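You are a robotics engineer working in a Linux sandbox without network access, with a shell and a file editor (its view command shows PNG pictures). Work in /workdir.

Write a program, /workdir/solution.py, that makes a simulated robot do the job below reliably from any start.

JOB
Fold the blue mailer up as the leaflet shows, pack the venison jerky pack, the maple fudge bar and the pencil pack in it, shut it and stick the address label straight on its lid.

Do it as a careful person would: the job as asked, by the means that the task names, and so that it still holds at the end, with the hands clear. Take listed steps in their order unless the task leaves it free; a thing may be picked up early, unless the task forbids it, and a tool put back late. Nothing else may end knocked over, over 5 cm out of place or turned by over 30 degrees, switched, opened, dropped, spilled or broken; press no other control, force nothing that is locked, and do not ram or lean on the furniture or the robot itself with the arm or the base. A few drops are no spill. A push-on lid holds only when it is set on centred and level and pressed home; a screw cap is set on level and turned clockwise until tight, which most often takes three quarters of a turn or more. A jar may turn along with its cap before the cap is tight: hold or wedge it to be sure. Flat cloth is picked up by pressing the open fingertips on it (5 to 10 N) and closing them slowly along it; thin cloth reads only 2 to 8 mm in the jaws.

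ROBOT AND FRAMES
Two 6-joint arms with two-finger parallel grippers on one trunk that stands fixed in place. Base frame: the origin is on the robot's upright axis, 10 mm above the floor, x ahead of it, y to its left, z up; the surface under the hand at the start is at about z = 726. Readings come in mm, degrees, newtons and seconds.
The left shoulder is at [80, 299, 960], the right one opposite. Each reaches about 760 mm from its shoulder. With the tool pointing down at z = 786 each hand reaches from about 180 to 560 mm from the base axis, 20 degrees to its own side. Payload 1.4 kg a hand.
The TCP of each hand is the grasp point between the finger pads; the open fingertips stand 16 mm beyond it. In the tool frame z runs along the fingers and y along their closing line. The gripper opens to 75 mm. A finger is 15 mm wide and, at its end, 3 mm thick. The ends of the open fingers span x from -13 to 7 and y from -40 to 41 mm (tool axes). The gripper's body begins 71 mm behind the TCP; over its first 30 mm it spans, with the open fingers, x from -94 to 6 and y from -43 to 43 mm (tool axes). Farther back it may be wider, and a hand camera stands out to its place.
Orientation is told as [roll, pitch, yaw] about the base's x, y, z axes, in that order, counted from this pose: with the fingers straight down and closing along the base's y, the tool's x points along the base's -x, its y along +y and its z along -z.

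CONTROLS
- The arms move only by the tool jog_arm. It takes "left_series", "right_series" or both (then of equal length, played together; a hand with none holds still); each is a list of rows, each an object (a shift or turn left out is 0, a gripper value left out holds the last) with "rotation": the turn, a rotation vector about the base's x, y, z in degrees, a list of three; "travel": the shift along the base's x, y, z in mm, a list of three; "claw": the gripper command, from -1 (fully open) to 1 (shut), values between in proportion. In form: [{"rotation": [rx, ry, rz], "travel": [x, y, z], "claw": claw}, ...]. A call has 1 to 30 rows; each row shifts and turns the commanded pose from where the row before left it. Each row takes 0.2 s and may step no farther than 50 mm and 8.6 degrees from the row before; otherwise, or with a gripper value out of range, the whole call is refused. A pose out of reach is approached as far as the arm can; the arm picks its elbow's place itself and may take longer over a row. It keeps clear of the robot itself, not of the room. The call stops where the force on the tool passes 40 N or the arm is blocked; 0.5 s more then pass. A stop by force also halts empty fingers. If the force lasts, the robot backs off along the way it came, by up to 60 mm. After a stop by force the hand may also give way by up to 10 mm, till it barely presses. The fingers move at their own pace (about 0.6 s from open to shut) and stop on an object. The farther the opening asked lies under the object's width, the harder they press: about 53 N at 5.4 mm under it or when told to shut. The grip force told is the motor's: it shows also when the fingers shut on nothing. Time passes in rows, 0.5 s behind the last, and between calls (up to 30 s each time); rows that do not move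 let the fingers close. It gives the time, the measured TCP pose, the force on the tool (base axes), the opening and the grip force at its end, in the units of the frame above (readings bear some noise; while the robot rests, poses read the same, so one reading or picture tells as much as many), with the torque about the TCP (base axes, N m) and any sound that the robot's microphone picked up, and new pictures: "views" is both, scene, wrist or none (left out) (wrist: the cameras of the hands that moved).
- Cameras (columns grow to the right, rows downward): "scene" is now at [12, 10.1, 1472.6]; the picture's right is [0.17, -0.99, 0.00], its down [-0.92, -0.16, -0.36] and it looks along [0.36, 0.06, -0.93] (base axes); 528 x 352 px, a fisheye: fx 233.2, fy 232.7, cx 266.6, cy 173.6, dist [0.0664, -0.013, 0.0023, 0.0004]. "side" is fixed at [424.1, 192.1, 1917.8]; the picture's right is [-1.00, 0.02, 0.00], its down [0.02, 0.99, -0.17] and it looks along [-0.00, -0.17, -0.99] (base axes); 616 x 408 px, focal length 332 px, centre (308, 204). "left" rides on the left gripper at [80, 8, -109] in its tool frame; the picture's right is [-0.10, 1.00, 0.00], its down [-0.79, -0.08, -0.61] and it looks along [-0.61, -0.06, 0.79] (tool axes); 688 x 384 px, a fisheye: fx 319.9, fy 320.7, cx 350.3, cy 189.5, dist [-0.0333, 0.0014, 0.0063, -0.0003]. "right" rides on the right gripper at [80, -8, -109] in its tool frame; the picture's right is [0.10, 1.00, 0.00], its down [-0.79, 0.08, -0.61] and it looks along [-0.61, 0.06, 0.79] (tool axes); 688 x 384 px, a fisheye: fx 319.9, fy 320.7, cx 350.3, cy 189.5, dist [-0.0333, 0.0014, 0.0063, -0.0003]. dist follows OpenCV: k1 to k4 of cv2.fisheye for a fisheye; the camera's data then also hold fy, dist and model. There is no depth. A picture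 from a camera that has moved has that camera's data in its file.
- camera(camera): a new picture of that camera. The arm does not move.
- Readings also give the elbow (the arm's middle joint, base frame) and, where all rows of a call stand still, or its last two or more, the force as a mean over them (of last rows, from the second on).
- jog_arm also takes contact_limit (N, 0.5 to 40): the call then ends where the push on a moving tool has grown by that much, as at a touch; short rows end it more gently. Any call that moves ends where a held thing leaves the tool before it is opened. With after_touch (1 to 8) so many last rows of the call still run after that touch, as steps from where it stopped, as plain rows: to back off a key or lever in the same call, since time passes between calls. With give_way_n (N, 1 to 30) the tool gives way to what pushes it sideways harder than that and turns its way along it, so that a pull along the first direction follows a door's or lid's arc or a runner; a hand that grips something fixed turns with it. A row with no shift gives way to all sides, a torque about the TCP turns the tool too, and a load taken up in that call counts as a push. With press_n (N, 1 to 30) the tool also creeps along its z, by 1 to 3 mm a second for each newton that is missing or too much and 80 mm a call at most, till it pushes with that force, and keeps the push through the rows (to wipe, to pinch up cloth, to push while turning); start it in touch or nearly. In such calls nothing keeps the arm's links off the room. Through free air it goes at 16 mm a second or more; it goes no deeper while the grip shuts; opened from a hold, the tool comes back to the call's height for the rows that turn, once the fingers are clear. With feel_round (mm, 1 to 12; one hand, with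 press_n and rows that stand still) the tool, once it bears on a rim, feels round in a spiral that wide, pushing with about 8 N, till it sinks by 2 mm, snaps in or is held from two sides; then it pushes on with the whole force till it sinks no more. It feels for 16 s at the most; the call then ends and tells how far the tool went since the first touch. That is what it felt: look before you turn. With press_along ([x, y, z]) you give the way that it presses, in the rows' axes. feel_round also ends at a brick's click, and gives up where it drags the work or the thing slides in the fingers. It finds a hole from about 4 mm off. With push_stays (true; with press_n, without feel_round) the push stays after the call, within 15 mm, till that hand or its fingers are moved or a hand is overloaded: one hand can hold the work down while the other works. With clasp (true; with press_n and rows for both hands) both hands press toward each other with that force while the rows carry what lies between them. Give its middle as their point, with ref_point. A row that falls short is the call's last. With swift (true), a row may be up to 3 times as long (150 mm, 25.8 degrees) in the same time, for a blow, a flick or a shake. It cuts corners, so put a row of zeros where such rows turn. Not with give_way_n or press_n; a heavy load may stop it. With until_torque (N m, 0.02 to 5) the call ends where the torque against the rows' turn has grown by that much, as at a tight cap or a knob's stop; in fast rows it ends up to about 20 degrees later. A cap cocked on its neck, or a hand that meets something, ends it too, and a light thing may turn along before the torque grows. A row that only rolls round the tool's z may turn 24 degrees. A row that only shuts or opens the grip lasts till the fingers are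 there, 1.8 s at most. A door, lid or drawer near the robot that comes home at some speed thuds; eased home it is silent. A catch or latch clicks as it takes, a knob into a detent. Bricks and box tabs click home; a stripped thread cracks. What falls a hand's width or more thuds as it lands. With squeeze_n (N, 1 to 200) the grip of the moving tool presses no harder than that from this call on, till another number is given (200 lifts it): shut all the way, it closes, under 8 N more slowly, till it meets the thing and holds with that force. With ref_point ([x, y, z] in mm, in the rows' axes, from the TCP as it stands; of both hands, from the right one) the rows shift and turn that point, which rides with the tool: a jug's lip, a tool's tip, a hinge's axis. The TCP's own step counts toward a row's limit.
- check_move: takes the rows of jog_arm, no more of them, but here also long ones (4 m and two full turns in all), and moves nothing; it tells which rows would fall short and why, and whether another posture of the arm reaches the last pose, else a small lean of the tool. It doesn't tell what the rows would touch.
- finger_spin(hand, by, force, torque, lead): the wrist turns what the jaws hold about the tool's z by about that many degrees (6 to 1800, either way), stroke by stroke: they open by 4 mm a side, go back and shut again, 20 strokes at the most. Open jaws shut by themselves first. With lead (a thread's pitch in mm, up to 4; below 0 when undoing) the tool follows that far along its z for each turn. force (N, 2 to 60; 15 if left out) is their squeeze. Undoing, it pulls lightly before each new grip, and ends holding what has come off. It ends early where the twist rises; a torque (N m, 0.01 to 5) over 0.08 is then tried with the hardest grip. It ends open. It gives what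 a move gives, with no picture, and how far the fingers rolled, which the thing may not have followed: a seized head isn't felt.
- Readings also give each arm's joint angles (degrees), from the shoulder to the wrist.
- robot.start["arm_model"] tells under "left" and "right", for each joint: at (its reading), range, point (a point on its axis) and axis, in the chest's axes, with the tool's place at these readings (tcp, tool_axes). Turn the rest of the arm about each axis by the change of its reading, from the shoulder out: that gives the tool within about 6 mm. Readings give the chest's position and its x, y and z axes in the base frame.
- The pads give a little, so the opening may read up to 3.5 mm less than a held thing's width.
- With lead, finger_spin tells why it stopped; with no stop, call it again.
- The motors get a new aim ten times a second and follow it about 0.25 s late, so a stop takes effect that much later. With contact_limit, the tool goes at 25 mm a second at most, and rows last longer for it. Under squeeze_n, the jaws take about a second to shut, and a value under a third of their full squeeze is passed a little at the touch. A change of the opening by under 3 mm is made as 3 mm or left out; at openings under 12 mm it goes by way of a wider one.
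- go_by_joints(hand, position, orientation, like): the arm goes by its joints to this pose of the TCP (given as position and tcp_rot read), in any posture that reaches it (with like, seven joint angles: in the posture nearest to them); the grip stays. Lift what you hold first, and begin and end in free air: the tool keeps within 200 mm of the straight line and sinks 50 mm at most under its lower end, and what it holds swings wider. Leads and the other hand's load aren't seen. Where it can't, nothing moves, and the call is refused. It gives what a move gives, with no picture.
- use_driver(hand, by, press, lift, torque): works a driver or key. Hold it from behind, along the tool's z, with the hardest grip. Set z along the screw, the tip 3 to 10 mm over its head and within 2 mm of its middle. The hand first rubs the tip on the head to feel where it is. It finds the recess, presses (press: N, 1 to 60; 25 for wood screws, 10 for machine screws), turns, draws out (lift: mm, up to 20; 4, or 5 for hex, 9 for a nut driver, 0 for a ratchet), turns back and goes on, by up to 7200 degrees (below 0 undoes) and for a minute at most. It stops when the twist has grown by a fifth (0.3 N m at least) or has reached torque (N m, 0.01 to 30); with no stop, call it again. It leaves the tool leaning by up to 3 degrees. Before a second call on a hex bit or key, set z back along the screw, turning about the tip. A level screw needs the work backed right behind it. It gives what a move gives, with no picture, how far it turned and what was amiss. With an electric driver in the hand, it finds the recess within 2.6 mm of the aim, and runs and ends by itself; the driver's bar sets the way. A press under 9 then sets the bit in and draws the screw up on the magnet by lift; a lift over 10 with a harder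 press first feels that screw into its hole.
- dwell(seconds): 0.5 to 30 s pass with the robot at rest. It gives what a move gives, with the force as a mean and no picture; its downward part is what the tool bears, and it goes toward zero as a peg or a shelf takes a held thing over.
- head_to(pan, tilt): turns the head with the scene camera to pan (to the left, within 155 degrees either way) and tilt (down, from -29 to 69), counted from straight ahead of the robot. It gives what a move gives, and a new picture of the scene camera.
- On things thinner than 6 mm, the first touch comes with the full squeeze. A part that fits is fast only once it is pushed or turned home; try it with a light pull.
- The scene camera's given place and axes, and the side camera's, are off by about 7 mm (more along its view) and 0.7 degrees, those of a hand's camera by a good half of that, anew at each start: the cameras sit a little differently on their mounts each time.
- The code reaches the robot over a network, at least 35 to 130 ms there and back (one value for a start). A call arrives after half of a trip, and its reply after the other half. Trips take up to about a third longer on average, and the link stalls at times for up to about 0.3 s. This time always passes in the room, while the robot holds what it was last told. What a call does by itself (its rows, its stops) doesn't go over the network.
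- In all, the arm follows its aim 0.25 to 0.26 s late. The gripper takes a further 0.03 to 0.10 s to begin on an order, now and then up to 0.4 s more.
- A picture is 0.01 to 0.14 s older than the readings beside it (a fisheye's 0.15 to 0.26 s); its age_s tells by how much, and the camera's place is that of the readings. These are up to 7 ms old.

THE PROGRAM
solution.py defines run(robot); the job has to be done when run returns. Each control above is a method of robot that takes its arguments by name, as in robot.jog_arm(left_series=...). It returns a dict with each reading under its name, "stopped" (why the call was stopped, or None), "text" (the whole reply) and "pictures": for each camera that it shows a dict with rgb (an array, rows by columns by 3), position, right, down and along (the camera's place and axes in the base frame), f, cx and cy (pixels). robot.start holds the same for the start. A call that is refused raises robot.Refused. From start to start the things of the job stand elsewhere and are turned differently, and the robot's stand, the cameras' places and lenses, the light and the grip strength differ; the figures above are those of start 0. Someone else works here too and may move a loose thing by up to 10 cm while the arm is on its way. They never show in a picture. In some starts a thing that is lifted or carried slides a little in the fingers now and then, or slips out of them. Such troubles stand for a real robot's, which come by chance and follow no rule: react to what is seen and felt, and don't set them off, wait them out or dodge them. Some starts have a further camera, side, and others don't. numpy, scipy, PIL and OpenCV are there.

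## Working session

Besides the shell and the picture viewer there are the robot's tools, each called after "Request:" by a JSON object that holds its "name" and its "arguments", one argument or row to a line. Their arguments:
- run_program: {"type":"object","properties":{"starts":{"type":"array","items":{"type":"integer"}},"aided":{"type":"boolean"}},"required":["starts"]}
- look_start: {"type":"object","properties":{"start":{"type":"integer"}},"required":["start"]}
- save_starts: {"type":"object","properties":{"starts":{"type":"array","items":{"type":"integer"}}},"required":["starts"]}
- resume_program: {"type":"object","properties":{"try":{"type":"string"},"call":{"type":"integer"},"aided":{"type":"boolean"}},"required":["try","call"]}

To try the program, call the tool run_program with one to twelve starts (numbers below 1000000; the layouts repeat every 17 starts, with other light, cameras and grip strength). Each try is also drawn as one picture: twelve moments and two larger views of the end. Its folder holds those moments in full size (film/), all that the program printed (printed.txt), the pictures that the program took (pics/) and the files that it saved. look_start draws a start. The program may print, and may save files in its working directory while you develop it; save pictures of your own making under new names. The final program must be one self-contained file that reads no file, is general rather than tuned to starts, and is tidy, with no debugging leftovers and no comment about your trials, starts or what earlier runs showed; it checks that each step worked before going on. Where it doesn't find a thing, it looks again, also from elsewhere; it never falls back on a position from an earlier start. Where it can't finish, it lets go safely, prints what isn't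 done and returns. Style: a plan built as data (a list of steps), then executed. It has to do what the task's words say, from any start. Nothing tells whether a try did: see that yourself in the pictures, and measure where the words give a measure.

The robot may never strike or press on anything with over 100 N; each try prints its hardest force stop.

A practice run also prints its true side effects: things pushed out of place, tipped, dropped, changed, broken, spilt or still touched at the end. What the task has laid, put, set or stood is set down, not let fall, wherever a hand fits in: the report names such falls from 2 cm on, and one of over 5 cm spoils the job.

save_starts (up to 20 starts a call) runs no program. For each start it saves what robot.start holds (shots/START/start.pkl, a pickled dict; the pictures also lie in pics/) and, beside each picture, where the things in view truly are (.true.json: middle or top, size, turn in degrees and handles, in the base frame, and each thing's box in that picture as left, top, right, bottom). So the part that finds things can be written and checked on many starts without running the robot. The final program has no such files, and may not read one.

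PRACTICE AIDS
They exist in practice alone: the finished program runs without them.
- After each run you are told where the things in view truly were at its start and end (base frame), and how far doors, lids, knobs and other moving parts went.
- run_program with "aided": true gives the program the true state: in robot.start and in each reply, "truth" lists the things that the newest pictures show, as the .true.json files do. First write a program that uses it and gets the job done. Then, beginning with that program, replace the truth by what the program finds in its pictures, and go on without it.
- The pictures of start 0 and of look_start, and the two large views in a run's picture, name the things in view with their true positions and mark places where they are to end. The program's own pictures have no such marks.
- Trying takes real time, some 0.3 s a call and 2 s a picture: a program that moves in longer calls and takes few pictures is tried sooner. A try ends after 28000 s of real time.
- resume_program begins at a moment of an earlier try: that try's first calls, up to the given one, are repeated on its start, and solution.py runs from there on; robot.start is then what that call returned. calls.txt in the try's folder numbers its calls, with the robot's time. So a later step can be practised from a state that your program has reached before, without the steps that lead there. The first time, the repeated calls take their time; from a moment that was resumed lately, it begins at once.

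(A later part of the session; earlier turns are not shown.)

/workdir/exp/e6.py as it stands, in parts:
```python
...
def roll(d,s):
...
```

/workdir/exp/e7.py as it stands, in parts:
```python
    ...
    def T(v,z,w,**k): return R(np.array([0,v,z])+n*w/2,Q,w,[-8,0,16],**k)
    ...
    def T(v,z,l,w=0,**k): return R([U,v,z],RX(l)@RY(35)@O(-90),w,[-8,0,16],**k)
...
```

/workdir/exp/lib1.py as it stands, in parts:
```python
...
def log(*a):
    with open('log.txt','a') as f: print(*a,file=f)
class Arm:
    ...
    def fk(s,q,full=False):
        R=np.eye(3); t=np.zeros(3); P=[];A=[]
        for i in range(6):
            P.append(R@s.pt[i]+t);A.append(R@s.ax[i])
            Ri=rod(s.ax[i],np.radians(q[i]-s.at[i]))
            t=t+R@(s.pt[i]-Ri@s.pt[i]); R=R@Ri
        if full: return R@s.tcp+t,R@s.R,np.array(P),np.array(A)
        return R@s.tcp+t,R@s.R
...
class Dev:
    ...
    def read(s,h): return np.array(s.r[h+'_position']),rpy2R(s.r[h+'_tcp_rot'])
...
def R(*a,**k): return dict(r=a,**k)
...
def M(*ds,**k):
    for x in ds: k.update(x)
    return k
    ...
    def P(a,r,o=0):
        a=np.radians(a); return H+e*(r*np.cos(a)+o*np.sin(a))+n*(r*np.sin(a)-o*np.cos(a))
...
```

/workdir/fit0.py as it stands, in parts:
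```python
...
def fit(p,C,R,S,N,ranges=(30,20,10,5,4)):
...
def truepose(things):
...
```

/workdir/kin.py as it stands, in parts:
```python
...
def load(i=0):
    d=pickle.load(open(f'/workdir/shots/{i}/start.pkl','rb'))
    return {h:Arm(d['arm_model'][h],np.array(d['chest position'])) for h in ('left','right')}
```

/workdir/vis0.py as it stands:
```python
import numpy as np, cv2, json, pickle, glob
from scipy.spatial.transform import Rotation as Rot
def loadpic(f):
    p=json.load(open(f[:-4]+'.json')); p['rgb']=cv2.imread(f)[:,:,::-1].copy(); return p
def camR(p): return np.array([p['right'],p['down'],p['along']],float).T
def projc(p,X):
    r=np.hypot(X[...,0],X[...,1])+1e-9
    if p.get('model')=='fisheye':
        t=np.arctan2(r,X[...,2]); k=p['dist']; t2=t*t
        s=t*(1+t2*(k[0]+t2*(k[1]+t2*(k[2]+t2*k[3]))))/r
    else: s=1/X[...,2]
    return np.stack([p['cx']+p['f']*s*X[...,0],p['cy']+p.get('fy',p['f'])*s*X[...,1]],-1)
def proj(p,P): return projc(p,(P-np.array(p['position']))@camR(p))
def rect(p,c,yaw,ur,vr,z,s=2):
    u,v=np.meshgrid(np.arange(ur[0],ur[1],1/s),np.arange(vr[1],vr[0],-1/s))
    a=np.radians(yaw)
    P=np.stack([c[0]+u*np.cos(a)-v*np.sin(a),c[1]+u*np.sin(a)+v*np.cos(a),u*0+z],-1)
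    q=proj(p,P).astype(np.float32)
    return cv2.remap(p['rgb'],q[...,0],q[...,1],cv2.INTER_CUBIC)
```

View /workdir/v/a.png

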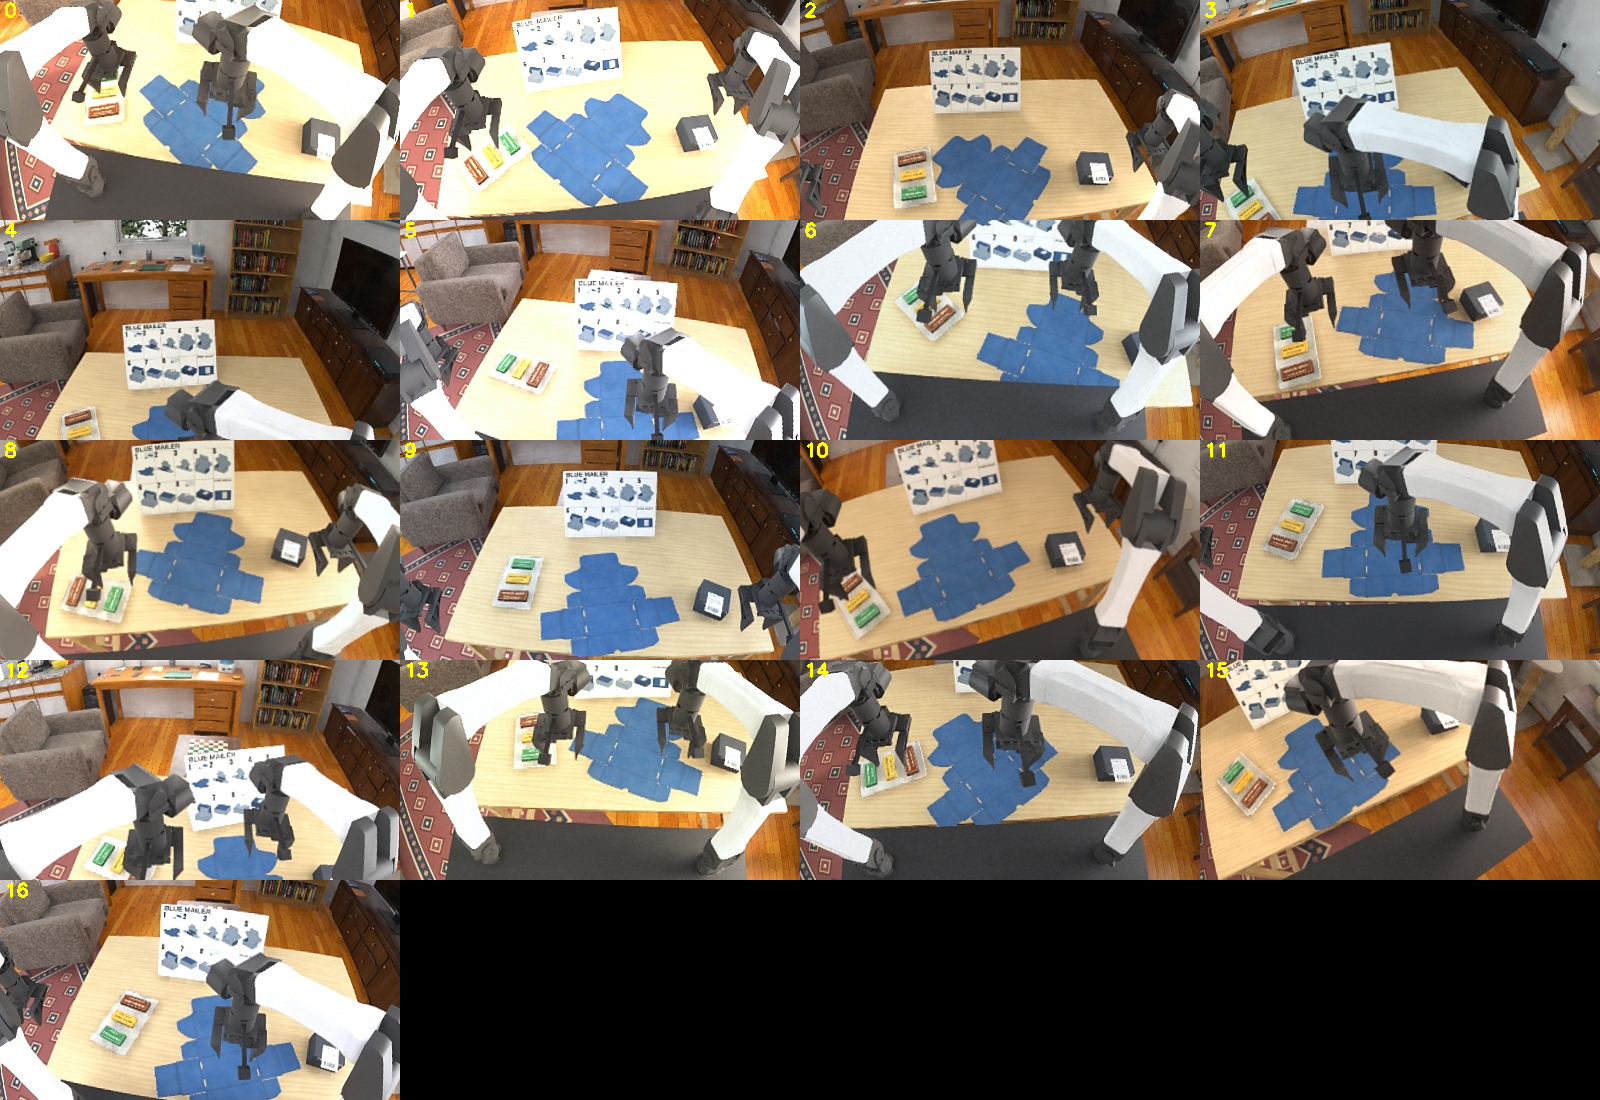

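```bash
cd /workdir; cat fit0.py; python3 - <<'EOF'
import pickle,numpy as np,glob
np.set_printoptions(precision=2,suppress=True,linewidth=200)
S=pickle.load(open('shots/11/start.pkl','rb')); print(S.keys()); print({k:v for k,v in S['pictures']['left'].items() if k!='rgb'}); print(S['text'][-400:])
import sys; sys.path.insert(0,'exp')
from lib1 import Arm
for st in (11,3):
  S=pickle.load(open(f'shots/{st}/start.pkl','rb'))
  for h in ('left','right'):
    A=Arm(S['arm_model'][h],np.array(S['chest position'])); p,R,P,Ax=A.fk(np.array([0,0,90,90,90,0.]),True)
    np.set_printoptions(precision=2,suppress=True,linewidth=200)
    print(st,h,p,R.ravel(),'\n',P.ravel(),'\n',Ax.ravel())
print([ (r[5:8],len(glob.glob(r+'/s*.pkl'))) for r in sorted(glob.glob('runs/*'))])
EOF
grep -l "cal" runs/*/solution.py | head -3; ls exp
```

```text
from vis0 import *
from scipy.optimize import least_squares
from scipy.ndimage import map_coordinates
np.set_printoptions(precision=1,suppress=True,linewidth=200)
HALF=[(0,-120.5),(6,-122.3),(10,-127),(11,-131.5),(97,-131.5),(97,-129),(124,-129),(150,-114),(150,-59),(178,-59),(178,-55),(247,-55),(247,55),(178,55),(178,59),(150,59),(150,114),(124,129),(97,129),(97,136),(120,149),(137,166),(150,185),(150,220),(90,241),(89,246.5),(83,246.5),(83,293),(78,305),(65,311),(0,311)]
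def samples(HALF,step=5):
    P=np.array(HALF+[(-u,v) for u,v in HALF[-2:0:-1]],float)
    S=[];N=[]
    for a,b in zip(P,np.roll(P,-1,0)):
        L=np.linalg.norm(b-a)
        if L<9: continue
        t=(b-a)/L
        for s in np.linspace(3,L-3,max(2,int(L/step))):
            q=a+s*t
            if abs(q[0])>240 and 19<abs(q[1])<45: continue
            S.append(q);N.append([t[1],-t[0]])
    return np.c_[S,np.zeros(len(S))],np.c_[N,np.zeros(len(S))]
def fit(p,C,R,S,N,ranges=(30,20,10,5,4)):
    im=cv2.GaussianBlur(p['rgb'].astype(np.float32),(0,0),0.6)
    ch=(im[...,2]-im[...,0])/(im[...,2]+im[...,0]+20)
    H,W=ch.shape
    for rg in ranges:
        P=S.copy(); facing=((C-P)*N).sum(1)>0; P[:,2]=np.where(facing,-1.5,1.5)
        q=projc(p,(P-C)@R); T=np.c_[-N[:,1],N[:,0],N[:,2]]
        t=projc(p,(P+T-C)@R)-q; t/=np.linalg.norm(t,axis=1)[:,None]; n=np.c_[t[:,1],-t[:,0]]
        n*=np.sign(((projc(p,(P+N-C)@R)-q)*n).sum(1))[:,None]
        s=np.arange(-rg-6,rg+6.1,0.5); Q=q[:,None]+s[None,:,None]*n[:,None]
        c=map_coordinates(ch,[Q[...,1],Q[...,0]],order=1); r=map_coordinates(im[...,0],[Q[...,1],Q[...,0]],order=1)
        g=np.gradient(r,axis=1)[:,12:-12]; ok=(c[:,:-24]>0.2)&(c[:,18:-6]<-0.05)&(r[:,18:-6]>r[:,:-24]+40)
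        gg=np.where(ok,g,0); k=gg.argmax(1); good=(gg.max(1)>5)&(q[:,0]>8)&(q[:,0]<W-8)&(q[:,1]>8)&(q[:,1]<H-8)&(k>0)&(k<g.shape[1]-1)
        i=np.nonzero(good)[0];k=k[i]
        a,b,cc=g[i,k-1],g[i,k],g[i,k+1]; off=s[12:-12][k]+0.5*np.clip(0.5*(a-cc)/np.minimum(a-2*b+cc,-1e-3),-1,1)
        tgt=q[i]+off[:,None]*n[i]
        def res(x): return ((projc(p,(P[i]-C-x[:3])@(Rot.from_rotvec(x[3:]/200).as_matrix()@R))-tgt)*n[i]).sum(1)
        o=least_squares(res,np.zeros(6),loss='cauchy',f_scale=rg/6)
        sc=((projc(p,(P+N-C)@R)-q)*n).sum(1)[i]
        C=C+o.x[:3];R=Rot.from_rotvec(o.x[3:]/200).as_matrix()@R
    return C,R,i,o.fun,sc,facing[i]
def truepose(things):
    PV={'back wall':(0,59),'front wall':(0,-59),'left inner wall':(-178,0),'right inner wall':(178,0),'left outer wall':(-98.2,0),'right outer wall':(98.2,0),'left wall top':(-171.2,0),'right wall top':(171.2,0)}
    A=[];B=[]
    for t in things.values():
        n=t['name'][12:]
        if n in PV: A.append(PV[n]);B.append(t['pivot'][:2])
    A=np.array(A)@[1,1j];B=np.array(B)@[1,1j]
    a=np.angle(((B-B.mean())*np.conj(A-A.mean())).sum()); c=B.mean()-A.mean()*np.exp(1j*a)
    return np.array([c.real,c.imag,np.mean(things['blue mailer']['foot_top_z'])]),np.degrees(a)
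if __name__=='__main__':
  S,N=samples(HALF); out=[]; acc=0;wacc=0
  for st in (11,16,3):
    D=[pickle.load(open(f,'rb')) for f in sorted(glob.glob(f'runs/006_start{st}/s*_cal.pkl'))]
    c,yaw=truepose({t['name']:t for d in D for t in d['truth']}); M=Rot.from_euler('z',yaw,degrees=True).as_matrix()
    for d in D:
        h=list(d['pictures'])[0];p=d['pictures'][h]
        C0=(p['position']-c)@M;R0=M.T@camR(p)
        C,R,i,f,sc,fa=fit(p,C0,R0,S,N)
        tipc=(np.array(d[h+'_position'])-p['position'])@camR(p)
        if st==11: print(st,h,len(i),'%.2f'%np.median(np.abs(f)),'dC',M@(C-C0),'dR',M@Rot.from_matrix(R@R0.T).as_rotvec(degrees=True),'dTCP',M@(C+R@tipc-C0-R0@tipc))
        out.append(dict(st=st,h=h,d={k:v for k,v in d.items() if k!='pictures'},p=p,C=M@C+c,R=M@R,n=len(i),med=np.median(np.abs(f))))
        pp=dict(p,position=C,right=R[:,0],down=R[:,1],along=R[:,2])
        im=rect(pp,[0,0],0,(-270,270),(-150,330),1.5,3).astype(float)
        ch=np.abs(im[...,2]-im[...,0])/(im[...,2]+im[...,0]+20)
        w=cv2.erode(cv2.morphologyEx((ch>0.12).astype(np.uint8),cv2.MORPH_CLOSE,np.ones((21,21))),np.ones((15,15))).astype(float)
        u,v=np.meshgrid(np.arange(-270,270,1/3),np.arange(330,-150,-1/3)); w*=(C[2]/((u-C[0])**2+(v-C[1])**2+C[2]**2)**1.5*3e4)**3
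        if np.median(np.abs(f))<0.6: acc=acc+im*w[...,None];wacc=wacc+w
  acc=acc+np.roll(acc[:,::-1],1,1);wacc=wacc+np.roll(wacc[:,::-1],1,1)
  im=(acc/(wacc[...,None]+1e-12)).astype(np.uint8)[:,:,::-1].copy(); cv2.imwrite('v/flat.png',im)
  P=np.array(HALF); cv2.polylines(im,[np.int32(np.c_[(P[:,0]+270)*3,(330-P[:,1])*3]*16)],False,(0,0,255),1,cv2.LINE_AA,4)
  cv2.imwrite('v/a.png',im[30:-30,780:]); pickle.dump(out,open('cal.pkl','wb'))
dict_keys(['stopped', 'text', 't', 'left_position', 'left_tcp_rot', 'left_ft_force', 'left_ft_torque', 'left_grip_width', 'left_finger_force', 'left_joint angles', 'left_elbow', 'right_position', 'right_tcp_rot', 'right_ft_force', 'right_ft_torque', 'right_grip_width', 'right_finger_force', 'right_joint angles', 'right_elbow', 'chest position', 'chest axes', 'head pan, tilt', 'pictures', 'arm_model'])
{'position': array([ 184.2,  590. , 1051.5]), 'right': array([0.09, 1.  , 0.01]), 'down': array([ 0.79, -0.08,  0.61]), 'along': array([ 0.61, -0.05, -0.79]), 'f': 319.9, 'cx': 350.3, 'cy': 189.5, 'fy': 320.7, 'dist': array([-0.03,  0.  ,  0.01, -0.  ]), 'model': 'fisheye', 'age_s': 0.184}
271.6, -22.9, 942.5]
right_tcp_rot: [0.3, 0.1, 0.3]
right_ft_force: [-0.9, 0.3, -0.5]
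right_ft_torque: [0.04, 0.01, 0.0]
right_grip_width: 75.0
right_finger_force: 0.0
right_joint angles: [47.2, 23.5, 0.0, 84.7, 71.7, 89.7, 46.9]
right_elbow: [144.9, -208.1, 1202.1]
chest position: [0.2, 0.0, 959.8]
chest axes: [[1.0, -0.0003, 0.0], [0.0003, 1.0, 0.0], [0.0, 0.0, 1.0]]
head pan, tilt: [-2.0, 68.8]
11 left [ 281.16  300.   1043.48] [-1. -0. -0. -0.  1.  0.  0.  0. -1.] 
 [  60.2   300.    918.9    80.18  299.96  959.8    80.2   300.   1223.75  325.21  299.94 1283.84  364.75  299.99 1209.82  325.23  300.02 1174.53] 
 [ 0.  0. -1. -0.  1.  0. -0.  1.  0. -0.  1. -0.  1.  0. -0.  0. -0.  1.]
11 right [ 281.17 -300.01 1043.52] [-1. -0.  0. -0.  1.  0. -0.  0. -1.] 
 [  60.2  -300.    918.9    80.23 -300.    959.8    80.22 -300.   1223.75  325.2  -300.03 1283.8   364.68 -299.94 1209.78  325.24 -300.01 1174.5 ] 
 [ 0.  0.  1. -0.  1.  0. -0.  1.  0. -0.  1.  0. -1. -0. -0. -0.  0. -1.]
3 left [ 281.1   299.9  1043.81] [-1. -0.  0. -0.  1.  0. -0.  0. -1.] 
 [  60.1   299.9   919.2    80.06  299.91  960.1    80.06  299.93 1224.14  325.13  299.94 1284.09  364.64  299.9  1210.06  325.13  299.92 1174.76] 
 [ 0.  0. -1. -0.  1.  0. -0.  1.  0. -0.  1. -0.  1.  0.  0. -0. -0.  1.]
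3 right [ 281.07 -300.01 1043.86] [-1. -0.  0. -0.  1.  0. -0.  0. -1.] 
 [  60.1  -300.1   919.2    80.05 -300.06  960.1    80.13 -300.08 1224.12  325.06 -300.11 1284.14  364.62 -300.09 1210.2   325.05 -300.11 1174.84] 
 [ 0.  0.  1.  0.  1.  0.  0.  1. -0.  0.  1. -0. -1.  0. -0.  0.  0. -1.]
[('002', 0), ('003', 0), ('004', 22), ('005', 16), ('006', 26), ('006', 26), ('006', 26), ('007', 12), ('008', 5), ('009', 18), ('010', 19), ('011', 3), ('012', 3), ('013', 5), ('014', 7), ('015', 6), ('016', 17), ('017', 10), ('018', 6), ('019', 0), ('020', 10), ('021', 10), ('022', 4), ('023', 23), ('024', 5), ('025', 12), ('026', 4), ('027', 9), ('028', 6), ('029', 6), ('030', 5), ('031', 8), ('032', 5), ('033', 8), ('034', 12), ('035', 42), ('036', 31), ('037', 1), ('038', 11), ('039', 10), ('040', 9), ('041', 4), ('042', 3), ('043', 3), ('044', 12), ('045', 5), ('046', 8), ('047', 6), ('048', 7), ('049', 2), ('050', 1), ('051', 6), ('052', 11), ('053', 7), ('054', 7)]
runs/006_start11/solution.py
runs/006_start16/solution.py
runs/006_start3/solution.py
cal11.py
cal16.py
cal3.py
e1.py
e2.py
e3.py
e4.py
e5.py
e5_old.py
e6.py
e7.py
lib0.py
lib1.py
state.py
```

```bash
mkdir -p /workdir/src; cd /workdir; cat > src/a_geom.py <<'EOF'
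"""Fold the blue mailer, pack it, shut it and stick the address label on its lid.

Lengths are in mm, angles in degrees, forces in N.  Work on the mailer is written
in its own frame: u to the right, v toward the lid, z up from the table.
"""
import itertools
from collections import namedtuple

import cv2
import numpy as np
from scipy.ndimage import map_coordinates
from scipy.optimize import minimize
from scipy.spatial.transform import Rotation

LEFT, HEAD, RIGHT = -1, 0, 1
SIDES = (LEFT, RIGHT)
NAME = {LEFT: "left", HEAD: "scene", RIGHT: "right"}
RAD = np.pi / 180


class Trouble(Exception):
    """A step did not have the effect that it should."""


# ---------------------------------------------------------------- geometry

def rot_x(a):
    c, s = np.cos(a * RAD), np.sin(a * RAD)
    return np.array([[1, 0, 0], [0, c, -s], [0, s, c]])


def rot_y(a):
    c, s = np.cos(a * RAD), np.sin(a * RAD)
    return np.array([[c, 0, s], [0, 1, 0], [-s, 0, c]])


def rot_z(a):
    c, s = np.cos(a * RAD), np.sin(a * RAD)
    return np.array([[c, -s, 0], [s, c, 0], [0, 0, 1]])


def from_rotvec(vector):
    return cv2.Rodrigues(np.asarray(vector, float) * RAD)[0]


def to_rotvec(matrix):
    return Rotation.from_matrix(matrix).as_rotvec(degrees=True)


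def norm(vectors):
    return np.linalg.norm(vectors, axis=-1)


def unit(vectors):
    return vectors / (norm(vectors)[..., None] + 1e-9)


def wrap(angle, period=360):
    return (angle + period / 2) % period - period / 2


def turns(axes, points):
    """Twists (6 x n) of turning by one degree about each axis through its point."""
    axes = np.atleast_2d(axes)
    return RAD * np.hstack([axes, np.cross(points, axes)]).T


def shifts(axes):
    """Twists (6 x n) of shifting by one mm along each axis."""
    return np.hstack([np.zeros_like(axes), axes]).T


class Frame:
    """An upright frame: its origin in the base frame and its turn about z."""

    def __init__(self, origin, yaw):
        self.origin, self.yaw, self.axes = np.array(origin, float), yaw, rot_z(yaw)

    def to_base(self, points):
        return self.origin + np.asarray(points, float) @ self.axes.T

    def to_local(self, points):
        return (points - self.origin) @ self.axes


# ---------------------------------------------------------------- the arms

TOOL_DOWN = np.diag([-1.0, 1, -1])
TIP = np.array([0, 0, 16.0])
WRIST = np.array([-44, 0, -166.3])
JOINT_RANGE = np.array([[-148, 173], [-88, 118], [20, 175], [-88, 88], [2, 178], [-118, 118]])
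SERVO_STIFFNESS = np.array([380, 380, 380, 21, 20, 18.0])  # N m / rad
LINK_MASS = np.array([1.4, 1.0, 0.47, 0.4, 0.7])
Posture = namedtuple("Posture", "tcp rot points axes")


def shoulder(side):
    return np.array([60.0, -300 * side, 960])


def forward(side, q):
    trunk = rot_z(side * q[0])
    upper = trunk @ rot_y(q[1])
    fore = upper @ rot_y(q[2] - 90)
    wrist = fore @ rot_y(q[3] - 90)
    hand = wrist @ rot_x(side * (90 - q[4]))
    rot = hand @ rot_z(-side * q[5]) @ TOOL_DOWN
    points = np.cumsum([shoulder(side), 20 * trunk[:, 0], 264 * upper[:, 2],
                        fore @ [245, 0, 60], -74 * wrist[:, 2], np.zeros(3)], axis=0)
    axes = np.array([side * trunk[:, 2], *[trunk[:, 1]] * 3, -side * wrist[:, 0], -side * hand[:, 2]])
    return Posture(points[5] - rot @ WRIST, rot, points, axes)


def inverse(side, tcp, rot):
    """Joint angles for a tool pose, and how many degrees they stay inside their ranges."""
    wrist = tcp + rot @ WRIST - shoulder(side)
    azimuth = np.arctan2(wrist[1], wrist[0]) / RAD
    m = rot_z(-azimuth) @ rot @ TOOL_DOWN
    pitch = np.arctan2(m[0, 2], m[2, 2])
    out = np.hypot(wrist[0], wrist[1]) - 20 + 74 * np.sin(pitch)
    up = wrist[2] + 74 * np.cos(pitch)
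    upper, fore = 264, np.hypot(245, 60)
    cosine = (out ** 2 + up ** 2 - upper ** 2 - fore ** 2) / (2 * upper * fore)
    bend = np.arccos(np.clip(cosine, -1, 1))
    lift = np.arctan2(out, up) - np.arctan2(fore * np.sin(bend), upper + fore * np.cos(bend))
    elbow = bend + np.arctan2(60, 245)
    q = np.array([side * azimuth, lift / RAD, elbow / RAD, (pitch - lift - elbow) / RAD + 180,
                  90 + side * np.arcsin(np.clip(m[1, 2], -1, 1)) / RAD,
                  -side * np.arctan2(m[1, 0], m[1, 1]) / RAD])
    margin = min((q - JOINT_RANGE[:, 0]).min(), (JOINT_RANGE[:, 1] - q).min())
    return q, margin - 100 * max(0, cosine - 1)


def push_torques(posture, point, force):
    return np.cross(posture.axes, point - posture.points) @ force / 1000


def joint_loads(posture, force):
    """Torques on the joints from the arm's weight and from pushing with the fingertips."""
    p = posture.points
    centres = np.vstack([(p[1:4] + p[2:5]) / 2, p[5] + np.outer([35, 85], posture.rot[:, 2])])
    loads = -push_torques(posture, posture.tcp, force)
    for j in range(1, 6):
        lever = LINK_MASS[j - 1:] @ (centres[j - 1:] - p[j])
        loads[j] += 9.81e-3 * (lever[0] * posture.axes[j, 1] - lever[1] * posture.axes[j, 0])
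    return loads


def hand_balls(opening):
    """Balls (x, y, z, radius) in the tool frame that together cover the hand."""
    balls = [(82, 0, -125, 24), (45, 0, -125, 14), (20, 0, -125, 14), (-44, 0, -135, 44), (-44, 0, -175, 50)]
    for y in SIDES:
        for rise in (5, 18, 32, 47, 62, 77):
            half = np.interp(rise, [0, 16, 41, 86], [1, 2, 5.5, 12.5])
            balls += [(x, y * (opening / 2 + half), 16 - rise, 7 + half / 2)
                      for x in np.linspace(-1, -rise, 1 + rise // 15)]
        balls += [(x, y * reach, -90, 20) for x in (-12, -44, -76) for reach in (15, max(25, opening / 2 + 8))]
    return np.array(balls)


def arm_balls(posture, opening):
    balls = hand_balls(opening)
    balls[:, :3] = posture.tcp + balls[:, :3] @ posture.rot.T
    p = posture.points
    links = np.vstack([np.linspace(p[j], p[j + 1], 7) for j in (1, 2, 3)])
    return np.vstack([balls, np.c_[links, np.full(len(links), 52)]])


def hold_rot(turn=0.0, front=0.0, right=0.0):
    """Tool axes in a work frame: the camera looks from the front at no turn, and
    the wrist leans to the front and to the right by the given angles."""
    return rot_x(front) @ rot_y(right) @ rot_z(turn + 90) @ TOOL_DOWN


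# ---------------------------------------------------------------- the mailer

CARD = 2.4
Panel = namedtuple("Panel", "parent pivot axis outline cut")


def mailer_panels():
    """The blank's panels.  An outline runs anticlockwise; 'c' marks its cut edges."""
    def across(*half):
        return [*half, *[(-u, v) for u, v in reversed(half)]]

    middle = {
        "base": (None, (0, 0), (0, 0), across((98.2, -59), (98.2, 59)), "...."),
        "front": ("base", (0, -59), (-1, 0), across((96, -131.5), (96, -59)), "...c"),
        "back": ("base", (0, 59), (1, 0), across((96, 59), (96, 132)), "...."),
        "lid": ("back", (0, 132), (1, 0), across((88, 132), (88, 246.5)), "...."),
        "tuck": ("lid", (0, 246.5), (1, 0), across((82.3, 246.5), (82.3, 291), (77.5, 305), (63, 311.7)), "ccccccc."),
    }
    paired = {
        "front ear": ("front", 95, [(95, -129.4), (124, -128.3), (150, -114), (150, -60.4), (95, -60.4)], "cccc."),
        "back ear": ("back", 95, [(95, 60.4), (150, 60.4), (150, 114), (124, 128.3), (95, 129.4)], "cccc."),
        "wing": ("lid", 87, [(87, 134), (97, 136), (110, 141.5), (122, 149.5), (138, 166), (151, 184),
                             (151, 218), (87, 239.7)], "ccccccc."),
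        "outer": ("base", 98.2, [(98.2, -60.4), (171.2, -60.4), (171.2, 60.4), (98.2, 60.4)], "c.c."),
        "ridge": ("outer", 171.2, [(171.2, -60.4), (178, -56), (178, 56), (171.2, 60.4)], "c.c."),
        "inner": ("ridge", 178, [(178, -56), (248.3, -53.5), (248.3, 53.5), (178, 56)], "ccc."),
    }
    panels = {name: Panel(parent, np.array([*pivot, 0.0]), np.array([*axis, 0.0]), np.array(outline), cut)
              for name, (parent, pivot, axis, outline, cut) in middle.items()}
    for side, (name, (parent, u, outline, cut)) in itertools.product(SIDES, paired.items()):
        if side == LEFT:
            outline, cut = [(-a, b) for a, b in reversed(outline)], cut[-2::-1] + cut[-1]
        panels[name, side] = Panel((parent, side) if parent in paired else parent, np.array([side * u, 0.0, 0]),
                                   np.array([0.0, -side, 0]), np.array(outline), cut)
    return panels


PANELS = mailer_panels()
PARTS = list(PANELS)


def edge_samples():
    """Points along all panel edges: panel number, place, outward normal, whether cut."""
    rows = []
    for number, (name, panel) in enumerate(PANELS.items()):
        for a, b, kind in zip(panel.outline, np.roll(panel.outline, -1, axis=0), panel.cut):
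            length, (du, dv) = norm(b - a), unit(b - a)
            for s in np.linspace(3.5, length - 3.5, int(length / 5.5)) if length > 10 else ():
                u, v = a + s * np.array([du, dv])
                notch = name == "front" and abs(u) < 13
                tab = abs(u) > 247 and 19 < abs(v) < 45
                if not (notch or tab):
                    rows.append((number, u, v, 0, dv, -du, 0, kind == "c"))
    rows = np.array(rows)
    return rows[:, 0].astype(int), rows[:, 1:4], rows[:, 4:7], rows[:, 7] > 0


EDGE_PANEL, EDGE_POINT, EDGE_NORMAL, EDGE_CUT = edge_samples()


def panel_poses(frame, angles):
    """For each panel the turn and shift that take the flat blank's points to the base frame."""
    rots, offsets = [frame.axes], [frame.origin + [0, 0, CARD / 2]]
    for name, angle in zip(PARTS[1:], angles):
        panel = PANELS[name]
        parent = PARTS.index(panel.parent)
        fold = from_rotvec(panel.axis * angle)
        rots.append(rots[parent] @ fold)
        offsets.append(offsets[parent] + rots[parent] @ (panel.pivot - fold @ panel.pivot))
    return np.array(rots), np.array(offsets)


def card_depth(eye, rays, rots, offsets):
    """How far each ray goes till it meets a panel; infinite where it meets none."""
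    depth = np.full(len(rays), np.inf)
    for panel, rot, offset in zip(PANELS.values(), rots, offsets):
        start, way = (eye - offset) @ rot, rays @ rot
        along = -start[2] / (way[:, 2] + 1e-12)
        hit = start[:2] + along[:, None] * way[:, :2]
        sides = np.roll(panel.outline, -1, axis=0) - panel.outline
        outward = sides[:, ::-1] * [1, -1]
        inside = (hit @ outward.T <= (panel.outline * outward).sum(1)).all(1) & (along > 0)
        depth = np.where(inside, np.minimum(depth, along), depth)
    return depth

EOF
cat > src/b_see.py <<'EOF'

# ---------------------------------------------------------------- pictures

class View:
    """One picture, with the camera's place as far as it is known."""

    def __init__(self, side, picture, joints, loads, balls):
        self.side, self.picture, self.joints, self.loads, self.balls = side, picture, joints, loads, balls
        self.rgb = cv2.GaussianBlur(picture["rgb"].astype(np.float32), (0, 0), 0.6)
        red, blue = self.rgb[..., 0], self.rgb[..., 2]
        self.contrast = blue - red
        self.blueness = self.contrast / (blue + red + 20)
        self.focal = np.array([picture["f"], picture.get("fy", picture["f"])])
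        self.centre = np.array([picture["cx"], picture["cy"]])
        self.lens = np.r_[picture["dist"][::-1], 1]
        self.wobble = np.zeros(6)
        self.eye, self.axes = given_pose(picture)

    def project(self, points):
        local = (points - self.eye) @ self.axes
        radius = norm(local[..., :2]) + 1e-9
        angle = np.minimum(np.arctan2(radius, local[..., 2]), 1.6)
        return self.centre + self.focal * local[..., :2] * (angle * np.polyval(self.lens, angle ** 2) / radius)[..., None]

    def rays(self, pixels):
        flat = (pixels - self.centre) / self.focal
        table = np.linspace(0, 1.6, 200)
        angle = np.interp(norm(flat), table * np.polyval(self.lens, table ** 2), table)[..., None]
        return np.concatenate([unit(flat) * np.sin(angle), np.cos(angle)], axis=-1) @ self.axes.T

    def on_level(self, pixels, z):
        rays = self.rays(pixels)
        return self.eye + rays * (z - self.eye[2]) / np.minimum(rays[..., 2:], -1e-3)

    def sample(self, image, pixels):
        return map_coordinates(image, [pixels[..., 1], pixels[..., 0]], order=1, mode="nearest")

    def shows(self, points):
        """Whether the points are in the picture with no part of the arms before or behind them."""
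        pixels = self.project(points)
        framed = ((pixels > 5) & (pixels < np.array(self.contrast.shape[::-1]) - 6)).all(-1)
        centres = self.balls[:, :3] - self.eye
        distance, radius = norm(centres), self.balls[:, 3]
        far = distance > radius + 30
        cones = np.sqrt(1 - (radius[far] / distance[far]) ** 2)
        return framed & (unit(points - self.eye) @ unit(centres[far]).T < cones).all(-1)

    def card_mask(self):
        return self.blueness > 0.17

    def outline_mask(self, rots, offsets):
        mask = np.zeros(self.contrast.shape, np.uint8)
        for panel, rot, offset in zip(PANELS.values(), rots, offsets):
            corners = self.project(offset + panel.outline @ rot[:, :2].T)
            cv2.fillPoly(mask, [np.int32(corners * 16)], 1, shift=4)
        return mask > 0

    def match_edges(self, rots, offsets, reach):
        """Look up to `reach` pixels across each visible card edge for where the blue ends.

        Returns the samples' numbers, their places, the pixels gained per mm of their
        shift, and the pixels to the edge found (NaN where there is none).
        """
        rot = rots[EDGE_PANEL]
        middle = offsets[EDGE_PANEL] + np.einsum("nij,nj->ni", rot, EDGE_POINT)
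        outward = np.einsum("nij,nj->ni", rot, EDGE_NORMAL)
        sight = unit(middle - self.eye)
        facing = -(sight * rot[:, :, 2]).sum(1)
        across = unit(np.cross(sight, np.cross(rot[:, :, 2], outward))) * np.sign(facing)[:, None]
        face = rot[:, :, 2] * np.sign(facing)[:, None]
        points = middle + CARD / 2 * np.where(EDGE_CUT[:, None], face, across)
        pixels = self.project(points)
        slope = np.stack([self.project(points + step) - pixels for step in np.eye(3)], axis=-1)
        along = np.einsum("nij,nj->ni", slope, np.cross(rot[:, :, 2], outward))
        normal = unit(along[:, ::-1] * [1, -1])
        normal *= np.sign(np.einsum("ni,nij,nj->n", normal, slope, across))[:, None]
        gain = np.einsum("ni,nij->nj", normal, slope)
        scale = norm(gain)

        def depth_at(pixels_out):
            return card_depth(self.eye, unit(middle + across * (pixels_out / scale)[:, None] - self.eye), rots, offsets)

        rim = -CARD * scale * (face * across).sum(1) * EDGE_CUT
        free = np.isinf(depth_at(0.5 * scale)) & np.isinf(depth_at(CARD * scale + 2))
        on_card = ~free & (rim > 0.9) & (depth_at(0 * scale) > norm(middle - self.eye) - 4)
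        backed = np.isfinite(depth_at(-np.maximum(rim, 0) / 2 - 3))
        index = np.flatnonzero((free | on_card) & backed & self.shows(points))

        steps = np.arange(-reach - 3, reach + 3.1, 0.5)
        line = pixels[index, None] + steps[:, None] * normal[index, None]
        blueness = self.sample(self.blueness, line)
        fall = -np.gradient(self.sample(self.contrast, line), axis=1)
        before, peak, after = fall[:, 5:-7], fall[:, 6:-6], fall[:, 7:-5]
        inner, outer = blueness[:, 1:-11], np.minimum(blueness[:, 8:-4], blueness[:, 10:-2])
        limit = np.where(free[index, None], 0.3 * inner, inner - 0.12)
        valid = (inner > 0.17) & (outer < limit) & (peak > 1.5) & (peak >= before) & (peak > after)
        places = steps[6:-6] + 0.25 * (before - after) / np.minimum(before - 2 * peak + after, -1e-3)
        places += np.where(free, 0, np.hypot(rim / 2, 0.9) - rim / 2)[index, None]
        best = np.where(valid, abs(places), np.inf).argmin(1)
        found = np.where(valid.any(1), places[np.arange(len(index)), best], np.nan)
        return index, points[index], gain[index], found


def given_pose(picture):
    axes = Rotation.from_matrix(np.array([picture["right"], picture["down"], picture["along"]]).T)
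    return np.array(picture["position"], float), axes.as_matrix()


# ---------------------------------------------------------------- what is where

class Belief:
    """A Kalman filter over the errors of arms and cameras and the state of the mailer.

    Each camera has 25 entries: for six joints an offset, a bend per N m and a play,
    then the shift and turn of its mount and the bias of its edges.  They are followed
    by the mailer's x, y, z and yaw and by the angles of its creases.
    """
    POSE = 75
    CREASES = POSE + 4
    SIZE = CREASES + len(PARTS) - 1
    WOBBLE = np.array([0.7, 0.7, 0.7, 0.15, 0.15, 0.15])

    def __init__(self, mounts):
        self.mounts = mounts
        hand = np.r_[np.zeros(6), 0, 0.05, 0.08, 0.5, 0, 0, 0, 0, 0, 0.11, 0.05, 0, np.zeros(7)]
        hand_doubt = np.r_[1, 1, 1, 2, 2, 4, 0.001, 0.03, 0.04, 0.2, 0.2, 0.2, 0.001, 0.001, 0.001, 0.1, 0.1, 0.1,
                           3, 3, 6, 0.5, 0.5, 0.5, 0.2]
        head_doubt = np.r_[np.ones(18), 6, 6, 12, 0.7, 0.7, 0.7, 0.2]
        self.mean = np.r_[hand, np.zeros(25), hand, 360, 0, 735, -90, np.zeros(len(PARTS) - 1)]
        self.cov = np.diag(np.r_[hand_doubt, head_doubt, hand_doubt, 30, 30, 30, 5, np.full(len(PARTS) - 1, 0.05)] ** 2)

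    @property
    def frame(self):
        return Frame(self.mean[self.POSE:self.POSE + 3], self.mean[self.POSE + 3])

    @property
    def table(self):
        return self.mean[self.POSE + 2]

    def slot(self, part):
        return self.CREASES + PARTS.index(part) - 1

    def angle(self, part):
        return self.mean[self.slot(part)]

    def poses(self):
        return panel_poses(self.frame, self.mean[self.CREASES:])

    def assume(self, slot, value, doubt):
        self.mean[slot] = value
        self.cov[slot, :] = self.cov[:, slot] = 0
        self.cov[slot, slot] = doubt ** 2

    def expect(self, part, angle, doubt):
        self.assume(self.slot(part), angle, doubt)

    def expect_at(self, frame, doubt=8.0):
        for k, value, scale in ((0, frame.origin[0], 1), (1, frame.origin[1], 1), (3, frame.yaw, 0.4)):
            self.assume(self.POSE + k, value, doubt * scale)

    def errors(self, side):
        return self.mean[25 * (side + 1):25 * (side + 2)]

    def joint_error(self, side, loads):
        return load_terms(loads) @ self.errors(side)[:18]

    def place(self, view):
        """Put the view's camera where it is believed to be; returns its twist per entry."""
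        own, twists = self.errors(view.side), np.zeros((6, 25))
        if view.side == HEAD:
            eye, axes = given_pose(view.picture)
        else:
            arm = forward(view.side, view.joints + self.joint_error(view.side, view.loads))
            eye, axes = arm.tcp + arm.rot @ self.mounts[view.side][0], arm.rot @ self.mounts[view.side][1]
            twists[:, :18] = turns(arm.axes, arm.points) @ load_terms(view.loads)
        mount = own[18:24] + view.wobble
        view.eye, view.axes = eye + axes @ mount[:3], axes @ from_rotvec(mount[3:])
        twists[:, 18:24] = np.hstack([shifts(axes.T), turns(axes.T, view.eye)])
        return twists

    def panel_twists(self, rots, offsets):
        twists = np.zeros((len(PARTS), 6, self.SIZE - self.POSE))
        twists[0, :, :4] = np.hstack([shifts(np.eye(3)), turns([0, 0, 1.0], offsets[0])])
        for k, panel in enumerate(PANELS.values()):
            if panel.parent:
                twists[k] = twists[PARTS.index(panel.parent)]
                twists[k, :, 3 + k] = turns(rots[k] @ panel.axis, offsets[k] + rots[k] @ panel.pivot)[:, 0]
        return twists

    def update(self, views, reach=16.0):
        """Fit the state to the card's edges in the views; returns the share of edges that fit."""
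        prior = np.r_[self.mean, np.zeros(6 * len(views))]
        firmness = np.diag(np.r_[np.zeros(self.SIZE), np.concatenate(
            [(self.WOBBLE * (0.1 if view.side == HEAD else 1)) ** -2 for view in views])])
        firmness[:self.SIZE, :self.SIZE] = np.linalg.inv(self.cov)
        state = prior.copy()
        for pixels in np.r_[reach, np.geomspace(reach, 2.5, int(2.5 * np.log(reach / 2.5)) + 2), 2.5]:
            rots, offsets = self.poses()
            panel_twists = self.panel_twists(rots, offsets)
            normal, pull = firmness.copy(), firmness @ (prior - state)
            fits = []
            for number, view in enumerate(views):
                camera_twists = self.place(view)
                index, points, gain, found = view.match_edges(
                    rots, offsets, max(2, pixels / 3) if view.side == HEAD else pixels)
                miss = found - self.errors(view.side)[24]
                noise = np.hypot(0.4, 0.5 * norm(gain))
                fits.append(abs(miss) < 2.5 * noise)
                wrench = np.hstack([np.cross(points, gain), gain])
                first = 25 * (view.side + 1)
                slopes = np.zeros((len(index), len(state)))
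                slopes[:, first:first + 25] = -wrench @ camera_twists
                slopes[:, first + 24] = 1
                slopes[:, self.POSE:self.SIZE] = np.einsum("ni,nij->nj", wrench, panel_twists[EDGE_PANEL[index]])
                slopes[:, self.SIZE + 6 * number:][:, :6] = slopes[:, first + 18:first + 24]
                spread = np.maximum(noise, pixels / (12 if view.side == HEAD else 4))
                weight = np.nan_to_num(0.3 / (spread ** 2 + miss ** 2 / 2))
                normal += slopes.T @ (slopes * weight[:, None])
                pull += slopes.T @ (weight * np.nan_to_num(miss))
            state += np.linalg.solve(normal, pull)
            self.mean = state[:self.SIZE].copy()
            for view, wobble in zip(views, state[self.SIZE:].reshape(-1, 6)):
                view.wobble = wobble.copy()
        self.cov = np.linalg.inv(normal)[:self.SIZE, :self.SIZE]
        for view in views:
            self.place(view)
        fits = np.concatenate(fits)
        return fits.sum() / max(len(fits), 30)


def load_terms(loads):
    return np.hstack([np.eye(6), np.diag(loads), np.diag(np.tanh(loads / 0.05))])


def read_pose(reply, side):
    rot = Rotation.from_euler("xyz", reply[NAME[side] + "_tcp_rot"], degrees=True).as_matrix() @ TOOL_DOWN
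    return np.array(reply[NAME[side] + "_position"], float), rot

EOF
cat > t0.py <<'EOF'
import pickle,glob,time,sys
exec(open('/workdir/src/a_geom.py').read()+open('/workdir/src/b_see.py').read())
np.set_printoptions(precision=2,suppress=True,linewidth=200)
def mounts(S):
    out={}
    for s in SIDES:
        p,R=read_pose(S,s); e,A=given_pose(S['pictures'][NAME[s]]); out[s]=((e-p)@R,R.T@A)
    return out
def views(B,d,F={}):
    q={s:inverse(s,*read_pose(d,s))[0] for s in SIDES}; ld={s:joint_loads(forward(s,q[s]),F.get(s,np.zeros(3))) for s in SIDES}
    balls=np.vstack([arm_balls(forward(s,q[s]+B.joint_error(s,ld[s])),d[NAME[s]+'_grip_width']) for s in SIDES])
    return [View(s,d['pictures'][n],q.get(s),ld.get(s),balls) for s,n in NAME.items() if n in d['pictures']]
def draw(B,v,sc=1):
    im=cv2.resize(np.ascontiguousarray(v.picture['rgb'][:,:,::-1]),None,fx=sc,fy=sc,interpolation=cv2.INTER_CUBIC)
    i,P,g,f=v.match_edges(*B.poses(),3)
    for q,x in zip(v.project(P),f): cv2.circle(im,tuple(np.int32(((q+.5)*sc-.5)*16)),16,(0,0,255) if np.isnan(x) else (0,255,0) if abs(x)<1.2 else (0,255,255),-1,cv2.LINE_AA,4)
    return im
def mont(ims,cols,sc=1):
    H=max(i.shape[0] for i in ims);W=max(i.shape[1] for i in ims); M=np.zeros((-(-len(ims)//cols)*H,cols*W,3),np.uint8)
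    for k,im in enumerate(ims): M[k//cols*H:k//cols*H+im.shape[0],k%cols*W:k%cols*W+im.shape[1]]=im
    cv2.imwrite('/workdir/v/a.png',cv2.resize(M,None,fx=sc,fy=sc,interpolation=cv2.INTER_AREA))
EOF
cat > t1.py <<'EOF'
from t0 import *
from fit0 import truepose
e=[]
for f in glob.glob('runs/0[345]*/s*.pkl')[::3]:
    d=pickle.load(open(f,'rb'))
    for s in SIDES:
        q=np.array(d[NAME[s]+'_joint angles'])[[0,1,3,4,5,6]]; p,R=read_pose(d,s); a=forward(s,q); q2,m=inverse(s,p,R); b=forward(s,q2)
        e.append(np.r_[p-a.tcp,to_rotvec(R@a.rot.T),abs(q2-q).max(),norm(b.tcp-p)])
np.set_printoptions(precision=2)
print(np.mean(e,0),np.abs(e).max(0))
for st in (11,16,3):
    S=pickle.load(open(f'shots/{st}/start.pkl','rb')); B=Belief(mounts(S))
    D=[pickle.load(open(f,'rb')) for f in sorted(glob.glob(f'runs/006_start{st}/s*_cal.pkl'))]
    c,yaw=truepose({t['name']:t for d in D for t in d['truth']}); B.expect_at(Frame(c+[5,-5,0],yaw+1),20)
    ims=[]; sh=[]; t=time.time()
    for d in D:
        V=views(B,d); sh.append(B.update(V,40)); ims.append(draw(B,V[0]))
    print(st,time.time()-t,np.array(sh)); print(B.mean[75:79],c,yaw,np.sqrt(np.diag(B.cov))[75:79]); print(B.errors(-1),'\n',B.errors(1))
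    pickle.dump((B.mounts,B.mean,B.cov),open(f'v/b{st}.pkl','wb'))
    if st==11: mont(ims[::7],2)
EOF
python3 t1.py
```

```text
[-0.03  0.01 -0.    0.    0.01  0.01  0.09  0.  ] [0.67 0.63 0.59 0.12 0.13 0.12 0.39 0.  ]
11 2.611131429672241 [0.96 0.96 0.96 1.   0.81 0.92 0.86 0.83 0.66 0.92 0.87 0.89 0.8  0.94 0.99 0.93 1.   0.86 0.95 0.91 0.9  0.73 0.96 0.88 0.81 0.72]
[350.33  -2.89 725.2  -89.13] [351.75  -4.   727.5 ] -88.85707978237899 [0.56 0.77 1.02 0.1 ]
[ 0.63 -0.74  0.34 -0.72  1.14 -2.85  0.    0.04  0.07  0.43 -0.04 -0.    0.   -0.    0.    0.08  0.03 -0.   -1.05 -2.56 -9.69 -0.28 -0.1   0.01  0.  ] 
 [ 0.2  -0.95  0.58 -0.51  1.09  3.39  0.    0.04  0.08  0.45 -0.03 -0.    0.   -0.    0.    0.07  0.03 -0.    1.28  1.1   1.8  -0.12 -0.17 -0.15 -0.03]
16 2.505908966064453 [0.93 0.91 0.94 0.99 0.83 0.84 0.86 0.85 0.65 0.88 0.85 0.88 0.78 0.93 0.97 0.95 0.99 0.77 0.91 0.87 0.88 0.62 0.91 0.94 0.78 0.6 ]
[306.47 -70.13 739.62 -73.08] [315.   -69.25 738.5 ] -72.7013900012907 [0.58 0.73 1.02 0.11]
[ 0.53 -0.99  0.28  0.8   0.67  1.1   0.    0.04  0.09  0.42 -0.06  0.    0.   -0.    0.    0.07  0.06  0.   -0.14 -1.19 -6.13  0.17  0.16  0.1  -0.07] 
 [-0.38 -1.3   0.7   1.36  0.19  2.21  0.    0.05  0.08  0.48 -0.22 -0.    0.   -0.    0.    0.08  0.   -0.    1.61  1.95  7.05 -0.35  0.39  0.21  0.03]
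3 2.4161581993103027 [0.95 0.97 0.98 1.   0.86 0.97 0.83 0.86 0.7  0.94 0.89 0.85 0.85 0.94 0.88 0.86 0.92 0.81 0.89 0.87 0.8  0.77 0.86 0.85 0.65 0.83]
[367.04  38.   741.58 -99.91] [374.88  26.25 736.5 ] -102.37363326678594 [0.58 0.85 1.06 0.11]
[-2.41  0.5  -2.96  7.61 -1.07  2.02  0.    0.05  0.13  0.74  0.02  0.    0.    0.   -0.   -0.04  0.08  0.    1.58 -4.49  5.   -0.4  -0.4   0.5   0.07] 
 [ 2.33 -1.96 -0.03 -1.17  0.71  2.87  0.    0.1   0.06  0.45 -0.07  0.    0.   -0.   -0.    0.06 -0.    0.    3.73  4.54 -6.58 -0.41  0.01 -0.25  0.05]
```

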